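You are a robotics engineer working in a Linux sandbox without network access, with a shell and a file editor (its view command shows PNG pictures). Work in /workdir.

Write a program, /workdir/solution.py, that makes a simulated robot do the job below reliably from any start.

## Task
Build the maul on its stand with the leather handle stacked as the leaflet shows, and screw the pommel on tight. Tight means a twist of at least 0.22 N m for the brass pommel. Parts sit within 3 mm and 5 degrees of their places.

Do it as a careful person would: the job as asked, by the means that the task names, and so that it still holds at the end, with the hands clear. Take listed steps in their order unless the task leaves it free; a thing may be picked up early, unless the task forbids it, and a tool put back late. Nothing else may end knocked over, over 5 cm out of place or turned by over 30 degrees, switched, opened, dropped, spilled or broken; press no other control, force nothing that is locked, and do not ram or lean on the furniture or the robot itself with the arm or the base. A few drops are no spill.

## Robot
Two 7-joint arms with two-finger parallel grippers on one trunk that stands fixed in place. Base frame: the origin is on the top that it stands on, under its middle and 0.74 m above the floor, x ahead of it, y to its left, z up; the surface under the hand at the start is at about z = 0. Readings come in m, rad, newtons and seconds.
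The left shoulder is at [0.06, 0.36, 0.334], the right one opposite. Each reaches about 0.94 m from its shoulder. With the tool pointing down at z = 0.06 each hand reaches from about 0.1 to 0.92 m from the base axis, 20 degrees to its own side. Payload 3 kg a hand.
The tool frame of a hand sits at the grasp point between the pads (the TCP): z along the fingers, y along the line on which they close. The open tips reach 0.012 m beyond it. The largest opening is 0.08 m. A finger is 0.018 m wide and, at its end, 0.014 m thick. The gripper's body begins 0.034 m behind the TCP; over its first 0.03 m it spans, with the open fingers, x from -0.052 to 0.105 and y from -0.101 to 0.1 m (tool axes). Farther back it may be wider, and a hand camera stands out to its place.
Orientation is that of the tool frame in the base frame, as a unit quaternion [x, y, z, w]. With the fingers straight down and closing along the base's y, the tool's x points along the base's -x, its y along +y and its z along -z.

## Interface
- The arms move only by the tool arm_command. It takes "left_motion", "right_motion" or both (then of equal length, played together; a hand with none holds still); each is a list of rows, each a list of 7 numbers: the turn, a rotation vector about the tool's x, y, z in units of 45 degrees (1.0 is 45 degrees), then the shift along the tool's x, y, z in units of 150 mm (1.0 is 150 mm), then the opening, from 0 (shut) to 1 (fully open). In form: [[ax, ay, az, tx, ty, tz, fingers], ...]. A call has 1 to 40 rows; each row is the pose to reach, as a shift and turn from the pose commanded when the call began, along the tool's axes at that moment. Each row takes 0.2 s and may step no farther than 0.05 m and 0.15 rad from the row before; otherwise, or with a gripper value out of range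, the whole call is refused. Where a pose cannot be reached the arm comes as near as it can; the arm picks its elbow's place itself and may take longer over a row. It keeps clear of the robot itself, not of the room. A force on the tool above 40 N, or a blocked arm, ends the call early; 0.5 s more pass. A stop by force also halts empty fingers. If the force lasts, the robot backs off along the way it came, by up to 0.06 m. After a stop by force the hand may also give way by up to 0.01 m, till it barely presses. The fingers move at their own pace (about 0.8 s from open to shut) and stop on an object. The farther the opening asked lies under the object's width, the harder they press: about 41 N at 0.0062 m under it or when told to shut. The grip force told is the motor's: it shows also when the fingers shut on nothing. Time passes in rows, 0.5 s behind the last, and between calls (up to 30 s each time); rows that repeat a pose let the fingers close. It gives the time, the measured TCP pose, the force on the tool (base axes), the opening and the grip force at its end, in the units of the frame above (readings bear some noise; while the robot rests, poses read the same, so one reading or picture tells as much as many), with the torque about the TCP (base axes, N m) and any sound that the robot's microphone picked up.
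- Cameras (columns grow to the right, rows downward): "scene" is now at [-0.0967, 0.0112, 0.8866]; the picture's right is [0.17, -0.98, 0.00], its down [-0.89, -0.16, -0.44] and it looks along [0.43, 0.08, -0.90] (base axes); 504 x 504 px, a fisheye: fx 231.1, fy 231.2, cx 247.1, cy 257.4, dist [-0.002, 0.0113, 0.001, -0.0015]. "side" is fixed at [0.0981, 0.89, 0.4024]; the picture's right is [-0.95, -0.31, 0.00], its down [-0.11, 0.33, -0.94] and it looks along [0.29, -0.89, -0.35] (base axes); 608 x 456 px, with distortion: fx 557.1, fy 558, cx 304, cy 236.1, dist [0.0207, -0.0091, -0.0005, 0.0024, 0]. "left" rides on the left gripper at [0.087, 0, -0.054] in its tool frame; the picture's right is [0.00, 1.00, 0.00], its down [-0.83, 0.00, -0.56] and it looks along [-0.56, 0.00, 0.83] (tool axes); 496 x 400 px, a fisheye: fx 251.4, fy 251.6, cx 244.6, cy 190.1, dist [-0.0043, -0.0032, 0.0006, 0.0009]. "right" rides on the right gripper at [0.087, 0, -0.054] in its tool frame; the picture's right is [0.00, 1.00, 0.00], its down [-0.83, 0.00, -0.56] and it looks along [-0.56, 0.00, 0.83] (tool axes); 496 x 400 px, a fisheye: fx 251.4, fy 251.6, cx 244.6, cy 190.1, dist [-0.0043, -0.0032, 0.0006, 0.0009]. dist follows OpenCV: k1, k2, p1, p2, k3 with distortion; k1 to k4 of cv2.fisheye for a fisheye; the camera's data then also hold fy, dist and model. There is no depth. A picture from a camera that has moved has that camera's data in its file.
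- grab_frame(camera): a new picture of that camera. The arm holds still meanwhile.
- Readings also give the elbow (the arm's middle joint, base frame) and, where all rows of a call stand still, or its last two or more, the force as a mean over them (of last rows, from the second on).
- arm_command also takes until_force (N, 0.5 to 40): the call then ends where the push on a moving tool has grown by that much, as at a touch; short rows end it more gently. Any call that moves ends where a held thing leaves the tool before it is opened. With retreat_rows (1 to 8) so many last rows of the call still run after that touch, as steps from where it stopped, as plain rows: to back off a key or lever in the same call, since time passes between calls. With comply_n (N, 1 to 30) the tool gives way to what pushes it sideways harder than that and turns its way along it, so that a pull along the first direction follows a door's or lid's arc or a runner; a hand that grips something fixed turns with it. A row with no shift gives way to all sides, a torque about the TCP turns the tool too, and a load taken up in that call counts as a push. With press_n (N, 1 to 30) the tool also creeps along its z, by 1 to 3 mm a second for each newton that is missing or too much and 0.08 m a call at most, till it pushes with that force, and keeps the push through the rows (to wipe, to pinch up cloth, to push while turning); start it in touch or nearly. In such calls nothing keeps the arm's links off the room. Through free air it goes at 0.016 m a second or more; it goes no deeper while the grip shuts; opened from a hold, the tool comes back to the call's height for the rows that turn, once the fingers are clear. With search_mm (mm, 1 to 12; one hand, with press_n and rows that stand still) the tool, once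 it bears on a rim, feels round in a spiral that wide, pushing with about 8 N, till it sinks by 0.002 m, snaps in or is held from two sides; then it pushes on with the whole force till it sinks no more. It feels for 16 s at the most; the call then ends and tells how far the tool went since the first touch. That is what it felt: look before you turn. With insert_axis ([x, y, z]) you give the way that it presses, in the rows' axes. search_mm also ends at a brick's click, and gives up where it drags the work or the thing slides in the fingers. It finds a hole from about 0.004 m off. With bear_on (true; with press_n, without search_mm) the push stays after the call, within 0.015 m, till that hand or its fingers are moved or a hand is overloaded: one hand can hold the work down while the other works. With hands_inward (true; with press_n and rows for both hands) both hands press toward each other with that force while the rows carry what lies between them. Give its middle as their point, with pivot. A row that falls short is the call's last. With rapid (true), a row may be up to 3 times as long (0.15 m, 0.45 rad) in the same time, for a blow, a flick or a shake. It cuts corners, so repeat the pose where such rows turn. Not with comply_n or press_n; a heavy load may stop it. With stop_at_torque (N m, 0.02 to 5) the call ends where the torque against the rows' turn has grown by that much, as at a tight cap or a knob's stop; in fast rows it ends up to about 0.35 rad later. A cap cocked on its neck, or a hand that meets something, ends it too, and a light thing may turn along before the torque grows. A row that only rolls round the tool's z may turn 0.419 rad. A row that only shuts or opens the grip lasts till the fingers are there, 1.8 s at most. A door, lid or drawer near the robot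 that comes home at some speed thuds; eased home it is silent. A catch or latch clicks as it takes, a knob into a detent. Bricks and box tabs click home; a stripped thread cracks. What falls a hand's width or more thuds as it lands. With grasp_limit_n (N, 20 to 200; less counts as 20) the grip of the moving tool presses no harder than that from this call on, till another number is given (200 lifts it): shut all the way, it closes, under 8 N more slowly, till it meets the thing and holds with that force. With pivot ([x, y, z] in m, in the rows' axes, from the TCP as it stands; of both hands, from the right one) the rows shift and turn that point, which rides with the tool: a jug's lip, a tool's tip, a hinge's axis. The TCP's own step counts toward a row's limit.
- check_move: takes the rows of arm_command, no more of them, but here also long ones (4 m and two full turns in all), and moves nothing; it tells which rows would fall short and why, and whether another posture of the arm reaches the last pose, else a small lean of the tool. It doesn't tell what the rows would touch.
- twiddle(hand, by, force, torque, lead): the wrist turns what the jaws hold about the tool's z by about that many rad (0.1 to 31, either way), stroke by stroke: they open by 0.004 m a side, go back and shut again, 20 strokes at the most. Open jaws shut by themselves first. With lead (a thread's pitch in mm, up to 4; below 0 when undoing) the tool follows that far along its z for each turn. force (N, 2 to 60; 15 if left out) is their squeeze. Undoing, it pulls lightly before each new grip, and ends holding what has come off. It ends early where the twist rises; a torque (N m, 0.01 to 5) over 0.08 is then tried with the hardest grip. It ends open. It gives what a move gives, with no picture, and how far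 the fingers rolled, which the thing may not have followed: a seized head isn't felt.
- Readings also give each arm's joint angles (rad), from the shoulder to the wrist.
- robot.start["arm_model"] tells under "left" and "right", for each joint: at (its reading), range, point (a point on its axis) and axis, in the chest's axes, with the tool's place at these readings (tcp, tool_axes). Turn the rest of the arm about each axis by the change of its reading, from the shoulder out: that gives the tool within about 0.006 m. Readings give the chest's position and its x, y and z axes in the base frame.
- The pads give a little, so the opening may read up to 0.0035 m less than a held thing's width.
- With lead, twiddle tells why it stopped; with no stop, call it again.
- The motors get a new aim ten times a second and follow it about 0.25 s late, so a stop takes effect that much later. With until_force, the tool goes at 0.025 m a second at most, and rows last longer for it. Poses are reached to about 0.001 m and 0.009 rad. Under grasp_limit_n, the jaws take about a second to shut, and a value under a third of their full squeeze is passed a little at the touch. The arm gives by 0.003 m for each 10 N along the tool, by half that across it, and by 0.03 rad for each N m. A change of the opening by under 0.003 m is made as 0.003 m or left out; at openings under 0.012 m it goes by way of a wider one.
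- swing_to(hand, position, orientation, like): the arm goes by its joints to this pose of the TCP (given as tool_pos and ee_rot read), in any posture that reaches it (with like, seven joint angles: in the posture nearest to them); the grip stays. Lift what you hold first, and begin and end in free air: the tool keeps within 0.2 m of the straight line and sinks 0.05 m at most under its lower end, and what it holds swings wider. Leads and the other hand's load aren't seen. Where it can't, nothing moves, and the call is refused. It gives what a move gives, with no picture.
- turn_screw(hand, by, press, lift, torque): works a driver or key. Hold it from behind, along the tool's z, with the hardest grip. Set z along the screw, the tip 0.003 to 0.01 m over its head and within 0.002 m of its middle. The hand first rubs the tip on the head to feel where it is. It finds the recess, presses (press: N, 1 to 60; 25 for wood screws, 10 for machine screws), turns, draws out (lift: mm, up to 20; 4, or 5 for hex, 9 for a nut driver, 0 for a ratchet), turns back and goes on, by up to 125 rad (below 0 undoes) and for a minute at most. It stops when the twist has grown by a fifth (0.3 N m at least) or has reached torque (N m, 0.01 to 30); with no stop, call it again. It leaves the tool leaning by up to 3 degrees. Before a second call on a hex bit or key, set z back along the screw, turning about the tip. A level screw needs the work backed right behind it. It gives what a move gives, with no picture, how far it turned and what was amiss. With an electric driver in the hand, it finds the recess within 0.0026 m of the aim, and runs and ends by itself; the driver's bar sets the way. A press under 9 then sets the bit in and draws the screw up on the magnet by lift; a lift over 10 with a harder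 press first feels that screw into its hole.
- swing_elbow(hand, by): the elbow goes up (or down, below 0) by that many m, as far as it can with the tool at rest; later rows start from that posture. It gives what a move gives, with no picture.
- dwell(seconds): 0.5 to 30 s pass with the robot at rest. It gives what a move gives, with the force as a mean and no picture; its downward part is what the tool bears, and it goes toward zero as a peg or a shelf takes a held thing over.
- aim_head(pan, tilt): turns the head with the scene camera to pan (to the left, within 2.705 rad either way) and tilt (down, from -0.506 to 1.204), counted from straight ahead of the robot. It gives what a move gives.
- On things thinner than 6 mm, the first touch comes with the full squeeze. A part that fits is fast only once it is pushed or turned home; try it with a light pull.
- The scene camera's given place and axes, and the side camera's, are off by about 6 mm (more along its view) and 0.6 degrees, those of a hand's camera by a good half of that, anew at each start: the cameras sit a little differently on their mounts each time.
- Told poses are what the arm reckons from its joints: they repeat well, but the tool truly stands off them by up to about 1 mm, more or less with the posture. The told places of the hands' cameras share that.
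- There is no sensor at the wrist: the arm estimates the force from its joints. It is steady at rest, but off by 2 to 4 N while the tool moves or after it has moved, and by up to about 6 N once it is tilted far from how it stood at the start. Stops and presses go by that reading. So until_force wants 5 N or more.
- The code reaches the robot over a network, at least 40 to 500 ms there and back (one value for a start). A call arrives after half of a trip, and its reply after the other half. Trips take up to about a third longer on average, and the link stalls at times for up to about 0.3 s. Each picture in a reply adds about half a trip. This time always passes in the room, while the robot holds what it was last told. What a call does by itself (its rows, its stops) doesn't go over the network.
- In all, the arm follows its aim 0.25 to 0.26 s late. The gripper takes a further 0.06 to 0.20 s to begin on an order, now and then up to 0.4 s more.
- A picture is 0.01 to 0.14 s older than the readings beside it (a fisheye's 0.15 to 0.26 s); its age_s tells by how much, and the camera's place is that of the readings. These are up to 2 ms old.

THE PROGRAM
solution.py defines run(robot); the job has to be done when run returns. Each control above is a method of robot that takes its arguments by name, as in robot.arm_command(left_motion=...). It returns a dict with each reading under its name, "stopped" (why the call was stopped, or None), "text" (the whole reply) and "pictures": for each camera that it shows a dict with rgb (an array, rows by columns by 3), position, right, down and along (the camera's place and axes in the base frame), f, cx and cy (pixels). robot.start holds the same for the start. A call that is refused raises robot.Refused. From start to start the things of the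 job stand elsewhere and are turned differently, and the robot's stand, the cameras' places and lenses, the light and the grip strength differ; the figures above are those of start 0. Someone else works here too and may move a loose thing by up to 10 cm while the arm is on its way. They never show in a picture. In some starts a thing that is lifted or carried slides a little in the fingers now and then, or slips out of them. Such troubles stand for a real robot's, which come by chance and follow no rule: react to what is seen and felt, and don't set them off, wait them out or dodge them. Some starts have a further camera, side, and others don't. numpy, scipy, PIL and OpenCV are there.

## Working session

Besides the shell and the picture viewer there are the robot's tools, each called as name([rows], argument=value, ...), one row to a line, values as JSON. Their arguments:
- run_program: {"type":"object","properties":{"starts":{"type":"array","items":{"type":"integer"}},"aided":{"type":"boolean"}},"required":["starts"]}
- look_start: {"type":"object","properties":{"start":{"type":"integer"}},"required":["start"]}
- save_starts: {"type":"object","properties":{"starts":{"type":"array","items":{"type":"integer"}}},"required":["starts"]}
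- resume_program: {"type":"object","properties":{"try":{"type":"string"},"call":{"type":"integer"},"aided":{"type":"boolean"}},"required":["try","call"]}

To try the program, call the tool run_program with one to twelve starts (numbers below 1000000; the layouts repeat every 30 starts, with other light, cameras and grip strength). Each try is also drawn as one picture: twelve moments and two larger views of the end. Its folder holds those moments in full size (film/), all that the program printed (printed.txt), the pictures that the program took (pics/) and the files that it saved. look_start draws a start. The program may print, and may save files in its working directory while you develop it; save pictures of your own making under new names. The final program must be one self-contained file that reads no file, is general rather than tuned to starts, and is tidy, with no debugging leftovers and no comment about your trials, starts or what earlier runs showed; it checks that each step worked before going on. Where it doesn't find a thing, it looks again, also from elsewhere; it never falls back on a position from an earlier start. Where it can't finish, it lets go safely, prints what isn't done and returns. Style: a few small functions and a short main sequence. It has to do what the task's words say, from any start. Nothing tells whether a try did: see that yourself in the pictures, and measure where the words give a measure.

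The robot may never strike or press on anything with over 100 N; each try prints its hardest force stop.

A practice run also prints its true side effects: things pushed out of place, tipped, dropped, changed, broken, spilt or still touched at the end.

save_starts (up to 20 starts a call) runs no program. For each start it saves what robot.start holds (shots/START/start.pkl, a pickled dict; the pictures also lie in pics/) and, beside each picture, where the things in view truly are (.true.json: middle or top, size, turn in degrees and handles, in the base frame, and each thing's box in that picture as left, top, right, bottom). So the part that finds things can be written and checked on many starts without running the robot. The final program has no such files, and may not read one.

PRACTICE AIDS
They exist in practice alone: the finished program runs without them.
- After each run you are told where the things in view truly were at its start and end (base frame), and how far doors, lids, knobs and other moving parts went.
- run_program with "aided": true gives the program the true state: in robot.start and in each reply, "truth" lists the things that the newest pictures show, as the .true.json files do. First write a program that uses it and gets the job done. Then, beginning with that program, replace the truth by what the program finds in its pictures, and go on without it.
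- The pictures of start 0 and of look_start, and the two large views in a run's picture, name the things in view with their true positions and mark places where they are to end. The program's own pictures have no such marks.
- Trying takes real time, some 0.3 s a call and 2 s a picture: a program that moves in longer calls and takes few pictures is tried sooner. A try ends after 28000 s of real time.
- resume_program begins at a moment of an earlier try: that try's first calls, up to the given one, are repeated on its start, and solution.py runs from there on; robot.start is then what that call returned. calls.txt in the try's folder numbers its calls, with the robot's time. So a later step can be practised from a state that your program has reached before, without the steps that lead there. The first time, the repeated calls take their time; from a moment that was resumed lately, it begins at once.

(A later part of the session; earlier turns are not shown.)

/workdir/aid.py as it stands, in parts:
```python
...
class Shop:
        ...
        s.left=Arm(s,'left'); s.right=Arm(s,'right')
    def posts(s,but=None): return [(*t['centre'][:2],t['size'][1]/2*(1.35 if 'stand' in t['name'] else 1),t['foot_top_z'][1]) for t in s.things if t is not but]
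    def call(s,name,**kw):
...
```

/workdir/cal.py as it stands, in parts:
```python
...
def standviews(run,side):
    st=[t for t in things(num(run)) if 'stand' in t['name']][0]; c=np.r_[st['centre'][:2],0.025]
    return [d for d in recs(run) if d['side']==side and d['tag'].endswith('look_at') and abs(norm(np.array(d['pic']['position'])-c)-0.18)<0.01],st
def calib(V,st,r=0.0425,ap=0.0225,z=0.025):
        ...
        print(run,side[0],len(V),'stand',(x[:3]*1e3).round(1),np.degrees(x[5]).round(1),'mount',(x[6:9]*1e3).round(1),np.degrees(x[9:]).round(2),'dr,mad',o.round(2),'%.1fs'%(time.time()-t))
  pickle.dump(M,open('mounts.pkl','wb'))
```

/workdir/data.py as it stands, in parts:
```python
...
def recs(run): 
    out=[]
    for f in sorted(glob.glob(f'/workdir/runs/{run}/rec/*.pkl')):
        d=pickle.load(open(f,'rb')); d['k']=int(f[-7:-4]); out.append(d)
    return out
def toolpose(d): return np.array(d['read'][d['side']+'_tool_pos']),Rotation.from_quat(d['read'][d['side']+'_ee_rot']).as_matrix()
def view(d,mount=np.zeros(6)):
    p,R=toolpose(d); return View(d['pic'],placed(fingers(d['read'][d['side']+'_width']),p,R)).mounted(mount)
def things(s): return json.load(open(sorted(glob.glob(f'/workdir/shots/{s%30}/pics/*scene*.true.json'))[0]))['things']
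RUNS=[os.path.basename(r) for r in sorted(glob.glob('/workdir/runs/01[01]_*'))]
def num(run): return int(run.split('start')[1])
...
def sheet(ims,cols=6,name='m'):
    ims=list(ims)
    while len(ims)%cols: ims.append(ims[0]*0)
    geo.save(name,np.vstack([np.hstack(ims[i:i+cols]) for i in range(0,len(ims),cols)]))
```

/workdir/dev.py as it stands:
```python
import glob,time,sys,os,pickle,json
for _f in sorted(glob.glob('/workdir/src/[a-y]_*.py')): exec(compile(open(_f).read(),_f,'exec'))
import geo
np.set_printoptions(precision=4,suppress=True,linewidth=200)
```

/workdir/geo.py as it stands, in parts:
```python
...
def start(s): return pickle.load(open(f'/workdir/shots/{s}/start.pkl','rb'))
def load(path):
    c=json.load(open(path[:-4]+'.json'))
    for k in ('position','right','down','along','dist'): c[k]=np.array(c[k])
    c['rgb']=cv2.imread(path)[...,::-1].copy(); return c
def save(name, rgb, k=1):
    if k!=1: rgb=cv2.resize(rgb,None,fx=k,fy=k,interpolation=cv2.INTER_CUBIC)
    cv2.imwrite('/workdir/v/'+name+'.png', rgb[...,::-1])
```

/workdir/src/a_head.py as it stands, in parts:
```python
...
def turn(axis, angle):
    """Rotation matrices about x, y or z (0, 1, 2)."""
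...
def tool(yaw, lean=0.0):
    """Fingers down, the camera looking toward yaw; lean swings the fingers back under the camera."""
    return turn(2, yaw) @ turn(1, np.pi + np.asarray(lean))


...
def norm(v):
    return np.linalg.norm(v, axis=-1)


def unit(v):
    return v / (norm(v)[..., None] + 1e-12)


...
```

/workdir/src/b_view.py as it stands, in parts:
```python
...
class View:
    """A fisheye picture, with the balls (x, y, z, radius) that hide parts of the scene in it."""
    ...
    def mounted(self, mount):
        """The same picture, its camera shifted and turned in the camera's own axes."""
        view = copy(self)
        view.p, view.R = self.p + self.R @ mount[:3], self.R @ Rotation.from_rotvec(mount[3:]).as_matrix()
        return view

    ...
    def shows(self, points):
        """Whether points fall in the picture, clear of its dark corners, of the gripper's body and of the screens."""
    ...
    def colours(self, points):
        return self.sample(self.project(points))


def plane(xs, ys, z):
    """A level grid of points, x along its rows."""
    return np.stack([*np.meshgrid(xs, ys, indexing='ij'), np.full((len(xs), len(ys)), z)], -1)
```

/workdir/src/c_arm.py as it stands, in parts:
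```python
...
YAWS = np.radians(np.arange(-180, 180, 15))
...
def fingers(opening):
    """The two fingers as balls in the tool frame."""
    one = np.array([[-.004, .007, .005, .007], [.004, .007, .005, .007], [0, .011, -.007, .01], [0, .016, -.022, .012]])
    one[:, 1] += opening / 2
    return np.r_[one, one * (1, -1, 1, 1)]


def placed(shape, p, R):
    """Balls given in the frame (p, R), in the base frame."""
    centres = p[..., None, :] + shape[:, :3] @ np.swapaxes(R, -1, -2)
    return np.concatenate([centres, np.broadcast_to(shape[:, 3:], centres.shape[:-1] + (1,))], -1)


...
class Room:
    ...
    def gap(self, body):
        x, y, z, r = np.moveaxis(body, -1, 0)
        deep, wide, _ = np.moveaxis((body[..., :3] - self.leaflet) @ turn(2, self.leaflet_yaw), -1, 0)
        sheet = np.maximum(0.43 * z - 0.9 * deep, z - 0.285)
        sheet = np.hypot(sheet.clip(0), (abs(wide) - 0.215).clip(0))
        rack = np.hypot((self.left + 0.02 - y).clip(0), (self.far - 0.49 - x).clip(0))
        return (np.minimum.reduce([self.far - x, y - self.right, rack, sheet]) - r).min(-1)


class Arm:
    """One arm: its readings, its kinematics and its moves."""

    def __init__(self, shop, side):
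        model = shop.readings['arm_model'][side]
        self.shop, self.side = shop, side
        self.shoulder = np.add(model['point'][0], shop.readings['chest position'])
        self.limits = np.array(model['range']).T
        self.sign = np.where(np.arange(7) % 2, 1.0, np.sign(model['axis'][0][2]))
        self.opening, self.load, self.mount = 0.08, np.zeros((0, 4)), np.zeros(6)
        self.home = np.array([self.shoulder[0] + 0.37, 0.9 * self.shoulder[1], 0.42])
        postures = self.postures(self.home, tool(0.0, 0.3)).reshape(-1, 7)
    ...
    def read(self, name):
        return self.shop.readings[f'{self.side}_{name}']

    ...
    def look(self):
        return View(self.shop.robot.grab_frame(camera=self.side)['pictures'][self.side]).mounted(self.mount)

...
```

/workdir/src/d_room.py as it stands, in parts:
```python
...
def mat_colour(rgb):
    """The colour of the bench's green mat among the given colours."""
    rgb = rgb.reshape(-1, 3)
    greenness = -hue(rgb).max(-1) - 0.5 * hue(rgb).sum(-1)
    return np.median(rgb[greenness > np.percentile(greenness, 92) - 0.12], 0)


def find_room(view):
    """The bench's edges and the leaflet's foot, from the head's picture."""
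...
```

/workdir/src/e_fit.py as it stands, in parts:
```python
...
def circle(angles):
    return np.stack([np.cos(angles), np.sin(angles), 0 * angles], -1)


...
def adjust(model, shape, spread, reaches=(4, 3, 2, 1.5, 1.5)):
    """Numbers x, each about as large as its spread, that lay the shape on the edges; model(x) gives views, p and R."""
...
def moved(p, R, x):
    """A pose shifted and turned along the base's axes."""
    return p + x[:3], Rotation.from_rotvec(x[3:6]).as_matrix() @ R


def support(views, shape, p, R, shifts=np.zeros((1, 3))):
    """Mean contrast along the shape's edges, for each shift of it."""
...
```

View /workdir/v/m.png

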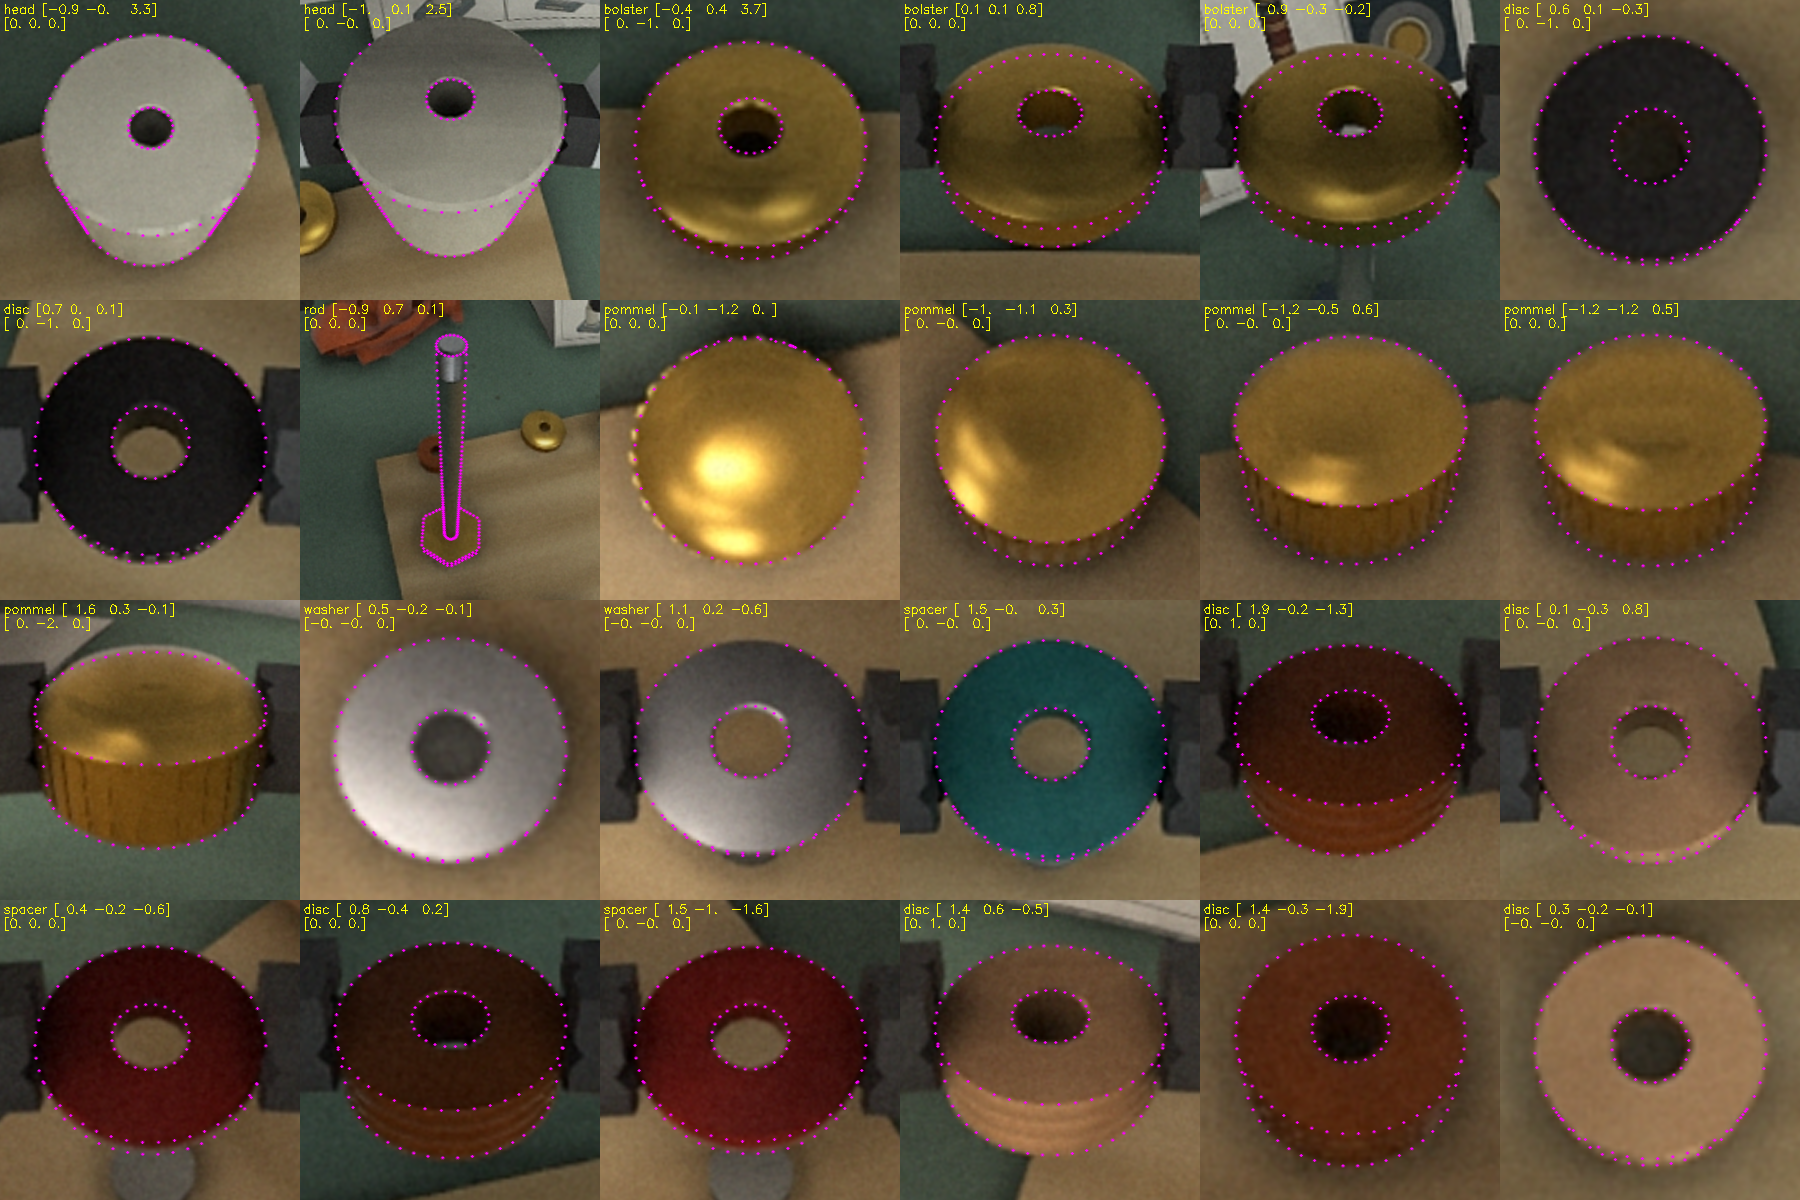

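```bash
cd /workdir && cat > t.py <<'E'
from cal import *
import collections
M=pickle.load(open('mounts.pkl','rb'))
S=collections.defaultdict(list)
ring=(circle(np.linspace(0,2*np.pi,24))[:,None]*np.array([0.009,0.011,0.013])[:,None]).reshape(-1,3)
for run in RUNS:
    T=things(num(run)); room=find_room(View(geo.start(num(run))['pictures']['scene']))
    for d in recs(run):
        v=view(d,M[run,d['side']]); 
        g=plane(np.arange(0,room.far,0.01),np.arange(room.right,room.left,0.01),0).reshape(-1,3); g=g[v.shows(g)]
        mat=mat_colour(v.colours(g))
        for t in T:
            if 'rod' in t['name'] and t['tilt']: continue
            top=np.r_[t['centre'][:2],t['centre'][2]+t['size'][2]/2]; k=1
            if 'rod' in t['name']: top[2]=0.018; k=1.4
            if 'stand' in t['name']: k=3
            if v.shows(top+ring).all() and norm(top-v.p)<0.55 and unit(v.p-top)[2]>0.6:
                c=np.median(v.colours(top+k*ring),0); S[t['name']].append([*(hue(c)-hue(mat)),np.log((c[1]+4)/(mat[1]+4)),np.log((c.max()+4)/(mat[1]+4))])
        for q in ((0.3,0.3,0.009),(0.3,-0.28,0.009)):
            if v.shows(q+ring).all(): c=np.median(v.colours(q+ring),0); S['wood'].append([*(hue(c)-hue(mat)),np.log((c[1]+4)/(mat[1]+4)),np.log((c.max()+4)/(mat[1]+4))])
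for n,a in S.items():
    a=np.array(a); print('%-26s'%n,len(a),*[np.percentile(a[:,i],[2,50,98]).round(2) for i in range(4)])
im=np.full((800,1600,3),255,np.uint8); rng=np.random.default_rng(1)
for n,a in S.items():
    col=rng.integers(0,220,3).tolist(); a=np.array(a)
    for x in a: cv2.circle(im,(int(300+x[0]*280),int(200-x[1]*400)),2,col,-1); cv2.circle(im,(int(1100+x[0]*280),int(400-x[3]*250)),2,col,-1)
    x=np.median(a,0); cv2.putText(im,n,(int(300+x[0]*280),int(200-x[1]*400)),0,0.5,col,1);cv2.putText(im,n,(int(1100+x[0]*280),int(400-x[3]*250)),0,0.5,col,1)
geo.save('m',im)
E
python t.py
```

```text
maul rod                   30 [0.33 0.42 0.47] [-0.74 -0.61 -0.49] [-0.34  0.11  0.7 ] [-0.05  0.35  0.88]
maul head                  62 [0.18 0.21 0.23] [0.03 0.04 0.11] [0.46 0.68 0.91] [0.52 0.72 0.93]
brass bolster              79 [0.35 0.41 0.46] [-0.69 -0.64 -0.47] [-0.24  0.07  0.52] [0.02 0.33 0.75]
tan leather disc           174 [0.54 0.78 0.85] [-0.58 -0.41 -0.09] [-0.81 -0.5   0.09] [-0.19  0.12  0.54]
turquoise leather spacer   109 [-0.82 -0.67 -0.42] [0.09 0.11 0.13] [-0.27  0.08  0.27] [-0.27  0.08  0.28]
natural leather disc       152 [0.42 0.46 0.48] [-0.22 -0.2  -0.15] [-0.04  0.28  0.5 ] [0.25 0.58 0.77]
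black leather disc         115 [0.2  0.24 0.29] [0.06 0.1  0.13] [-1.19 -0.86 -0.32] [-1.1  -0.77 -0.27]
wood                       234 [0.04 0.33 0.36] [-0.2  -0.16 -0.  ] [-0.09  0.26  0.47] [-0.02  0.43  0.64]
maul stand                 176 [0.15 0.17 0.19] [0.12 0.15 0.17] [-0.18  0.12  0.66] [-0.17  0.14  0.7 ]
red leather spacer         136 [0.95 1.24 1.36] [-0.04  0.02  0.09] [-1.15 -0.89 -0.4 ] [-0.08  0.19  0.45]
steel washer               55 [0.13 0.18 0.21] [0.12 0.14 0.18] [0.11 0.39 1.18] [0.13 0.41 1.18]
```

View /workdir/v/m.png

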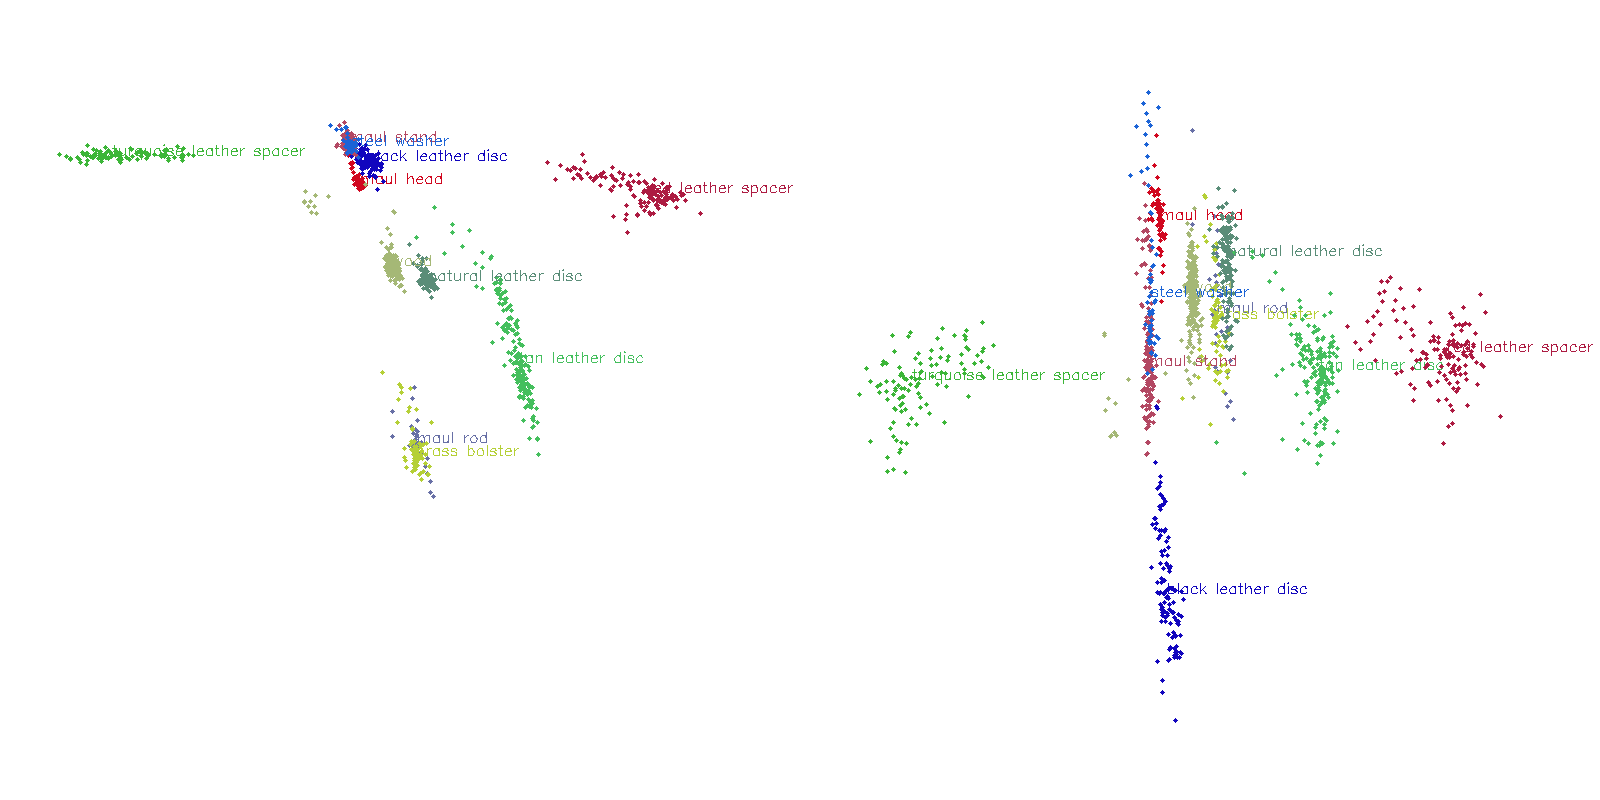

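```bash
cd /workdir && cat > t.py <<'E'
from cal import *
M=pickle.load(open('mounts.pkl','rb'))
ims=[]
for run in RUNS:
    t=[t for t in things(num(run)) if 'rod' in t['name']]
    if not t or not t[0]['tilt']: continue
    t=t[0]; room=find_room(View(geo.start(num(run))['pictures']['scene'])); print(run,t['centre'],t['yaw'],t['tilt'],t['foot_top_z'],'left %.3f far %.3f'%(room.left,room.far),room.leaflet)
    c=np.array(t['centre'])
    D=[d for d in recs(run) if d['side']=='left' and view(d).shows(c[None])[0]]
    D=sorted(D,key=lambda d:norm(np.array(d['pic']['position'])-c))
    for d in (D[0],D[min(2,len(D)-1)]):
        v=view(d,M[run,'left']); G=plane(c[0]+np.arange(0.15,-0.15,-0.001),c[1]+np.arange(0.15,-0.15,-0.001),c[2])
        im=v.colours(G).clip(0,255).astype(np.uint8); cv2.putText(im,run[4:],(3,13),0,0.45,(255,255,0),1); ims.append(im)
sheet(ims)
E
python t.py
```

```text
010_start16 [0.325, 0.711, -0.015] 163.0 112 [-0.084, 0.054] left 0.662 far 0.748 [0.4849 0.0895 0.    ]
010_start3 [0.581, 0.258, 0.014] 177.0 95 [-0.017, 0.045] left 0.570 far 0.760 [ 0.548 -0.082  0.   ]
011_start10 [0.579, 0.435, 0.014] -100.0 95 [-0.028, 0.056] left 0.662 far 0.752 [0.5363 0.1073 0.    ]
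011_start17 [0.273, 0.673, 0.002] 91.0 102 [-0.04, 0.045] left 0.678 far 0.696 [0.4394 0.0159 0.    ]
011_start23 [0.587, 0.369, 0.014] 98.0 95 [-0.027, 0.056] left 0.570 far 0.740 [0.4811 0.0307 0.    ]
011_start24 [0.362, 0.631, 0.0] 5.0 103 [-0.055, 0.056] left 0.630 far 0.740 [0.5005 0.014  0.    ]
011_start26 [0.569, 0.508, 0.014] -85.0 95 [-0.027, 0.056] left 0.662 far 0.732 [0.497  0.1422 0.    ]
011_start6 [0.577, 0.465, 0.015] -12.0 94 [-0.014, 0.045] left 0.666 far 0.752 [ 0.5024 -0.0138  0.    ]
011_start8 [0.581, 0.376, 0.014] -3.0 95 [-0.017, 0.045] left 0.666 far 0.744 [0.457  0.0846 0.    ]
```

View /workdir/v/m.png

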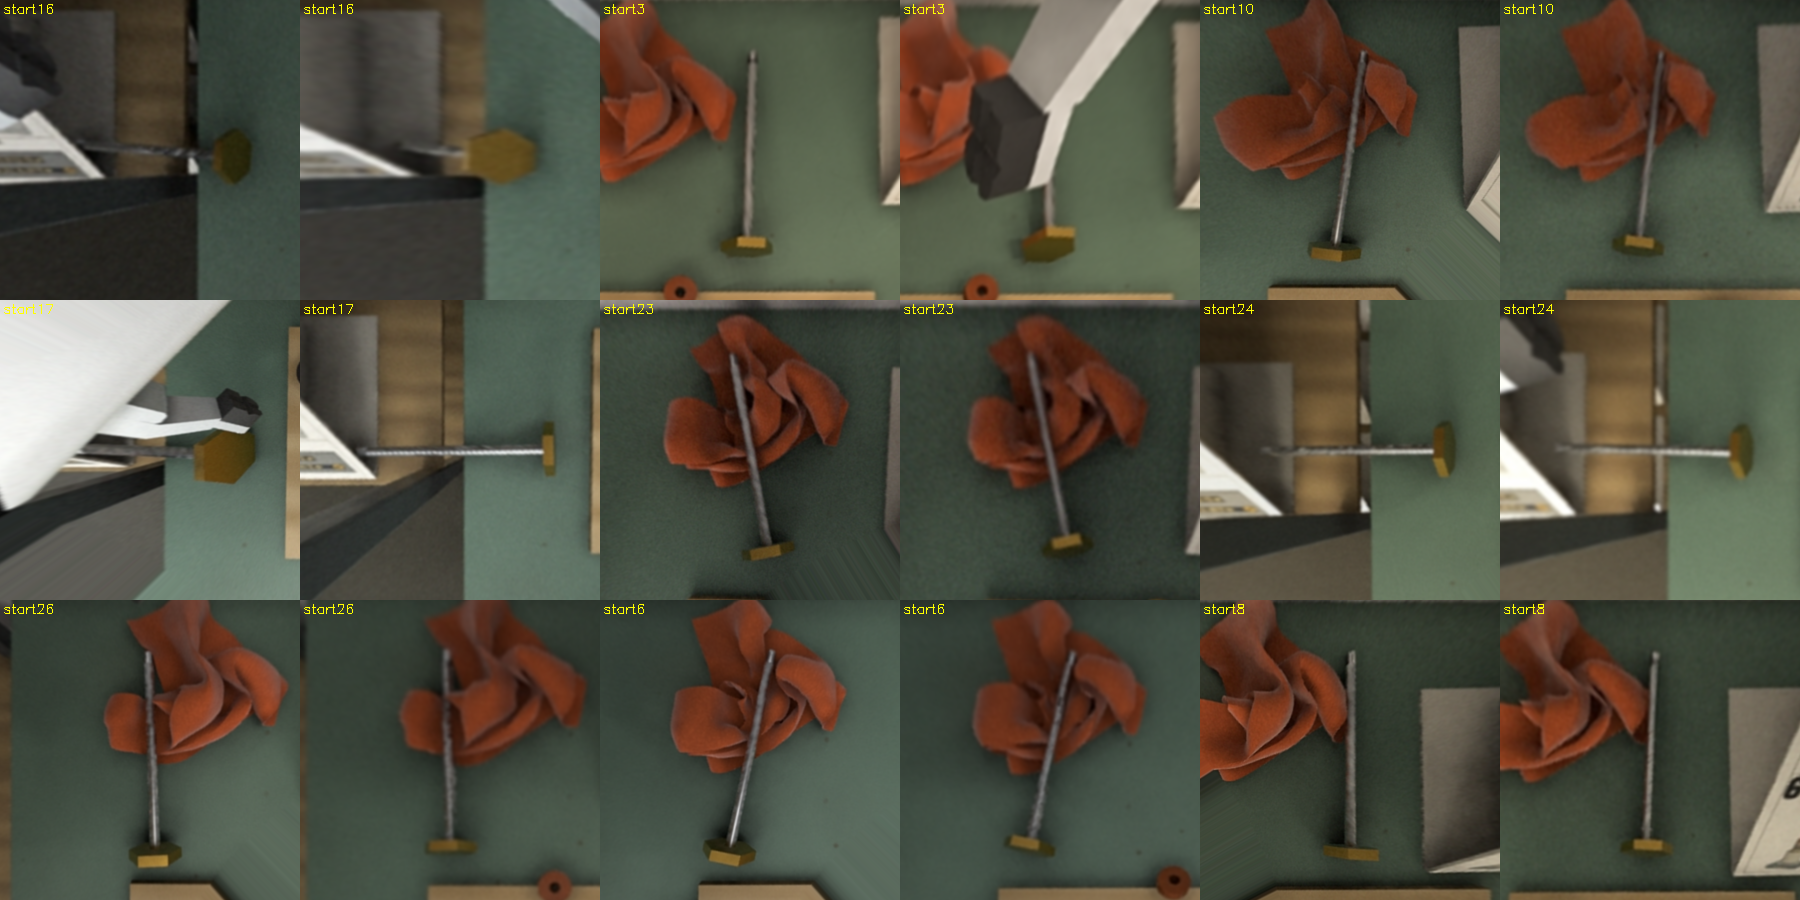

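```bash
cd /workdir
cat > src/f_find.py <<'E'


# ---------------------------------------------------------------- finding things

def ring(height):
    return [(0.0165, 0.0, height, 0), (0.0055, height, height, 0)]


# Colours against the mat's: hue and brightness, then their spreads.
COLOURS = {'mat': (0, 0, 0, .07, .07, .6), 'wood': (.33, -.16, .4, .045, .045, .5), 'blue': (-.08, .24, -.2, .08, .07, .5),
           'natural': (.46, -.2, .55, .04, .045, .45), 'tan': (.75, -.37, .1, .1, .16, .45), 'red': (1.2, .02, .2, .15, .08, .4),
           'turquoise': (-.66, .11, .08, .15, .06, .4), 'brass': (.41, -.62, .35, .06, .12, .6), 'black': (.24, .1, -.8, .07, .07, .25),
           'steel': (.18, .14, .45, .05, .04, .4), 'white': (.21, .045, .72, .04, .04, .3)}
# Each kind's colour and its prisms; one without height is the outline of a hole.
KINDS = {'stand': ('steel', [(0.0425, 0.025, 0.025, 0), (0.0225, 0.025, 0.025, 6)]),
         'rod': ('brass', [(0.022, 0.0, 0.009, 6), (0.005, 0.009, 0.207, 0)]),
         'head': ('white', [(0.0275, 0.0, 0.069, 0), (0.0055, 0.07, 0.07, 0)]),
         'bolster': ('brass', [(0.021, 0.0, 0.0075, 0), (0.0055, 0.011, 0.011, 0)]),
         'pommel': ('brass', [(0.018, 0.0, 0.016, 0)]),
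         'washer': ('steel', ring(0.003)),
         **{f'{colour} disc': (colour, ring(0.0118)) for colour in ('black', 'tan', 'natural')},
         **{f'{colour} spacer': (colour, ring(0.005)) for colour in ('turquoise', 'red')}}
BOARD, PEG, CELL = 0.009, 0.017, 0.002


@dataclass(eq=False)
class Thing:
    """Something on the bench: the middle of its underside, its axes and how well it was seen."""
    kind: str
    p: np.ndarray
    R: np.ndarray = field(default_factory=lambda: np.eye(3))
    score: float = 0.0

    colour = property(lambda self: KINDS[self.kind][0])
    shape = property(lambda self: KINDS[self.kind][1])
    radius = property(lambda self: self.shape[0][0])
    height = property(lambda self: self.shape[-1][2])
    axis = property(lambda self: self.R[:, 2])
    tilt = property(lambda self: np.arccos(self.R[2, 2].clip(-1, 1)))
    top = property(lambda self: self.p + self.height * self.axis)

    def balls(self):
        return np.concatenate([balls(self.p + low * self.axis, self.p + high * self.axis, 2 + int((high - low) / 0.015), radius)
                               for radius, low, high, _ in self.shape])

    def posts(self):
        x, y, z, radius = self.balls().T
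        return np.c_[x, y, radius, z + radius * np.sin(self.tilt)]


def colour_gaps(view, rgb):
    """How far colours in a picture lie from each named one."""
    table = np.array(list(COLOURS.values()), np.float32)
    features = np.concatenate([hue(rgb) - hue(view.mat), np.log((rgb.max(-1, keepdims=True) + 4).clip(1) / (view.mat[1] + 4))], -1)
    return sum(((features[..., k, None] - table[:, k]) / table[:, 3 + k]) ** 2 for k in range(3))


def colour_of(view, thing):
    """The name of the colour on a thing's top."""
    points = thing.top + 0.65 * thing.radius * circle(np.arange(40)) @ thing.R.T
    gaps = colour_gaps(view, np.median(view.colours(points), 0))
    return list(COLOURS)[gaps.argmin()]


def colour_maps(views, room, grid):
    """For each colour, the share of the views that show it at the grid's points; and where any view sees."""
    votes, weights = np.zeros(grid.shape[:2] + (len(COLOURS),), np.float32), np.zeros(grid.shape[:2], np.float32)
    for view in views:
        seen = (unit(view.p - grid)[..., 2] > 0.5) & ~room.hides(view.p, grid)
        seen[seen] = view.shows(grid[seen])
        gaps = colour_gaps(view, view.colours(grid[seen]))
        weight = (view.p[2] / norm(view.p - grid[seen])) ** 4
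        votes[seen, gaps.argmin(-1)] += weight * (gaps.min(-1) < 16)
        weights[seen] += weight
    return dict(zip(COLOURS, np.moveaxis(votes, -1, 0) / (weights + 1e-6))), weights > 0


def spots(share, grid, inner, outer, least):
    """Places where a ring of these radii is filled and its surroundings are not: (score, point), the best first."""
    cells = np.arange(-30, 31) * CELL
    radius = np.hypot(*np.meshgrid(cells, cells))
    inside, around = (inner <= radius) & (radius < outer), (outer + 0.005 < radius) & (radius < outer + 0.013)
    score = cv2.filter2D(share, -1, inside / inside.sum() - 1.5 * around / around.sum(), borderType=cv2.BORDER_CONSTANT)
    peaks = (score > least) & (score == cv2.dilate(score, (radius < 1.6 * outer).astype(np.uint8)))
    return sorted(zip(score[peaks], grid[peaks]), key=lambda spot: -spot[0])


def shifts(reach, step):
    offsets = np.arange(-reach, reach + 1e-6, step)
    return plane(offsets, offsets, 0.0).reshape(-1, 3)


def refine(views, thing, spread, reaches=(4, 3, 2, 1.5)):
    """The thing, its pose adjusted to the pictures' edges within the given spreads of shift and turn."""
    x = adjust(lambda x: (views, *moved(thing.p, thing.R, x)), thing.shape, np.array(spread), reaches)
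    p, R = moved(thing.p, thing.R, x)
    return replace(thing, p=p, R=R, score=support(views, thing.shape, p, R)[0])


def best_shift(views, thing, reach, step):
    offsets = shifts(reach, step)
    scores = support(views, thing.shape, thing.p, thing.R, offsets)
    return replace(thing, p=thing.p + offsets[scores.argmax()], score=scores.max())


def best(things):
    return max(things, key=lambda thing: thing.score)


def fit_rod(views, foot):
    """The rod whose brass foot was seen near a point, standing or lying."""
    guesses = [Thing('rod', np.r_[foot[:2], z], turn(2, yaw)) for z in (0.0, BOARD) for yaw in np.radians([0, 20, 40])]
    guesses = [best_shift(views, guess, 0.012, 0.002) for guess in guesses]
    middle = np.r_[foot[:2], 0.023]
    for tilt in np.radians([95, 103, 111]):
        lying = [Thing('rod', middle - 0.0045 * R[:, 2], R) for R in turn(2, np.radians(np.arange(0, 360, 3))) @ turn(1, tilt)]
        lying.sort(key=lambda rod: -support(views, rod.shape[1:], rod.p, rod.R, np.linspace(-0.009, 0.009, 13)[:, None] * rod.R[:, 1]).max())
        guesses += [best_shift(views, rod, 0.012, 0.002) for rod in lying[:2]]
    guesses.sort(key=lambda rod: -rod.score)
    return best(refine(views, rod, [.004, .004, .002, .05, .05, .2]) for rod in guesses[:4])


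def fit_stand(views, middle):
    stand = best(best_shift(views, Thing('stand', np.r_[middle[:2], 0.0], turn(2, yaw)), 0.009, 0.0015) for yaw in np.radians(np.arange(0, 60, 10)))
    return refine(views, stand, [.004, .004, 0, 0, 0, .1])


def fit_part(views, kind, middle):
    """A round part seen near a point: flat on the mat, a board or a peg, or leaning on an edge."""
    part = Thing(kind, middle)
    step = norm(views[0].p - middle) / 170

    def guess(R, lift):
        centre = views[0].p + (middle - views[0].p) * (views[0].p[2] - lift - part.height / 2) / (views[0].p[2] - middle[2])
        return best_shift(views, replace(part, p=centre - part.height / 2 * R[:, 2], R=R), 6 * step, step)
    flat = best(refine(views, guess(np.eye(3), z), [.002, .002, .001, .01, .01, 0]) for z in (0.0, BOARD, PEG))
    leaning = [guess(turn(2, yaw) @ turn(1, tilt), part.radius * np.sin(tilt)) for yaw in YAWS[::3] for tilt in (0.28, 0.5)]
    leaning = best(refine(views, guess, [.003, .003, .003, .15, .15, 0]) for guess in sorted(leaning, key=lambda guess: -guess.score)[:4])
    return leaning if leaning.tilt > 0.14 and leaning.score > flat.score + 0.01 else flat
E
python - <<'E'
s=open('/workdir/src/c_arm.py').read()
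s=s.replace('''        return (np.minimum.reduce([self.far - x, y - self.right, rack, sheet]) - r).min(-1)
''','''        return (np.minimum.reduce([self.far - x, y - self.right, rack, sheet]) - r).min(-1)

    def hides(self, eye, points):
        """Whether the leaflet stands between an eye and the points."""
        eye, points = [(v - self.leaflet) @ turn(2, self.leaflet_yaw) for v in (eye, points)]
        near, far = eye @ (-0.9, 0, 0.43), points @ (-0.9, 0, 0.43)
        crossing = eye + (points - eye) * (near / (near - far))[..., None]
        return (near * far < 0) & (abs(crossing[..., 1]) < 0.215) & (crossing[..., 2] < 0.285)

    def grid(self, z, middle=(0, 0), reach=1.0):
        """Points over the bench at a height, within reach of a middle."""
        low, high = np.maximum(np.subtract(middle, reach), (0, self.right)), np.minimum(np.add(middle, reach), (self.far, self.left))
        return plane(np.arange(low[0], high[0], CELL), np.arange(low[1], high[1], CELL), z)
''')
open('/workdir/src/c_arm.py','w').write(s)
s=open('/workdir/data.py').read()
s=s.replace("def view(d,mount=np.zeros(6)):\n    p,R=toolpose(d); return View(d['pic'],placed(fingers(d['read'][d['side']+'_width']),p,R)).mounted(mount)",
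"""def view(d,mount=np.zeros(6)):
    p,R=toolpose(d); v=View(d['pic'],placed(fingers(d['read'][d['side']+'_width']),p,R)).mounted(mount)
    g=plane(np.arange(0,0.7,0.01),np.arange(-0.55,0.6,0.01),0).reshape(-1,3); v.mat=mat_colour(v.colours(g[v.shows(g)])); return v
def roomof(run): return find_room(View(geo.start(num(run)%30)['pictures']['scene']))""")
open('/workdir/data.py','w').write(s)
E
cat > t.py <<'E'
from cal import *
PAL=np.array([(40,90,60),(150,120,80),(30,50,160),(255,190,160),(140,60,0),(255,0,0),(0,230,230),(255,220,0),(60,0,90),(150,150,170),(255,255,255)])
ims=[]
for run in RUNS[:12]:
    room=roomof(run); V=[view(d) for d in recs(run)[:6]]; t=time.time(); grid=room.grid(0.015); maps,seen=colour_maps(V,room,grid); 
    im=np.stack(list(maps.values()),-1)@PAL; im[~seen]=(90,90,90); ims.append(cv2.resize(im[::-1,::-1].astype(np.uint8),(600,370))); cv2.putText(ims[-1],run,(3,13),0,0.45,(255,255,0),1)
print(time.time()-t); sheet(ims,3)
E
python t.py
```

```text
0.3822948932647705
```

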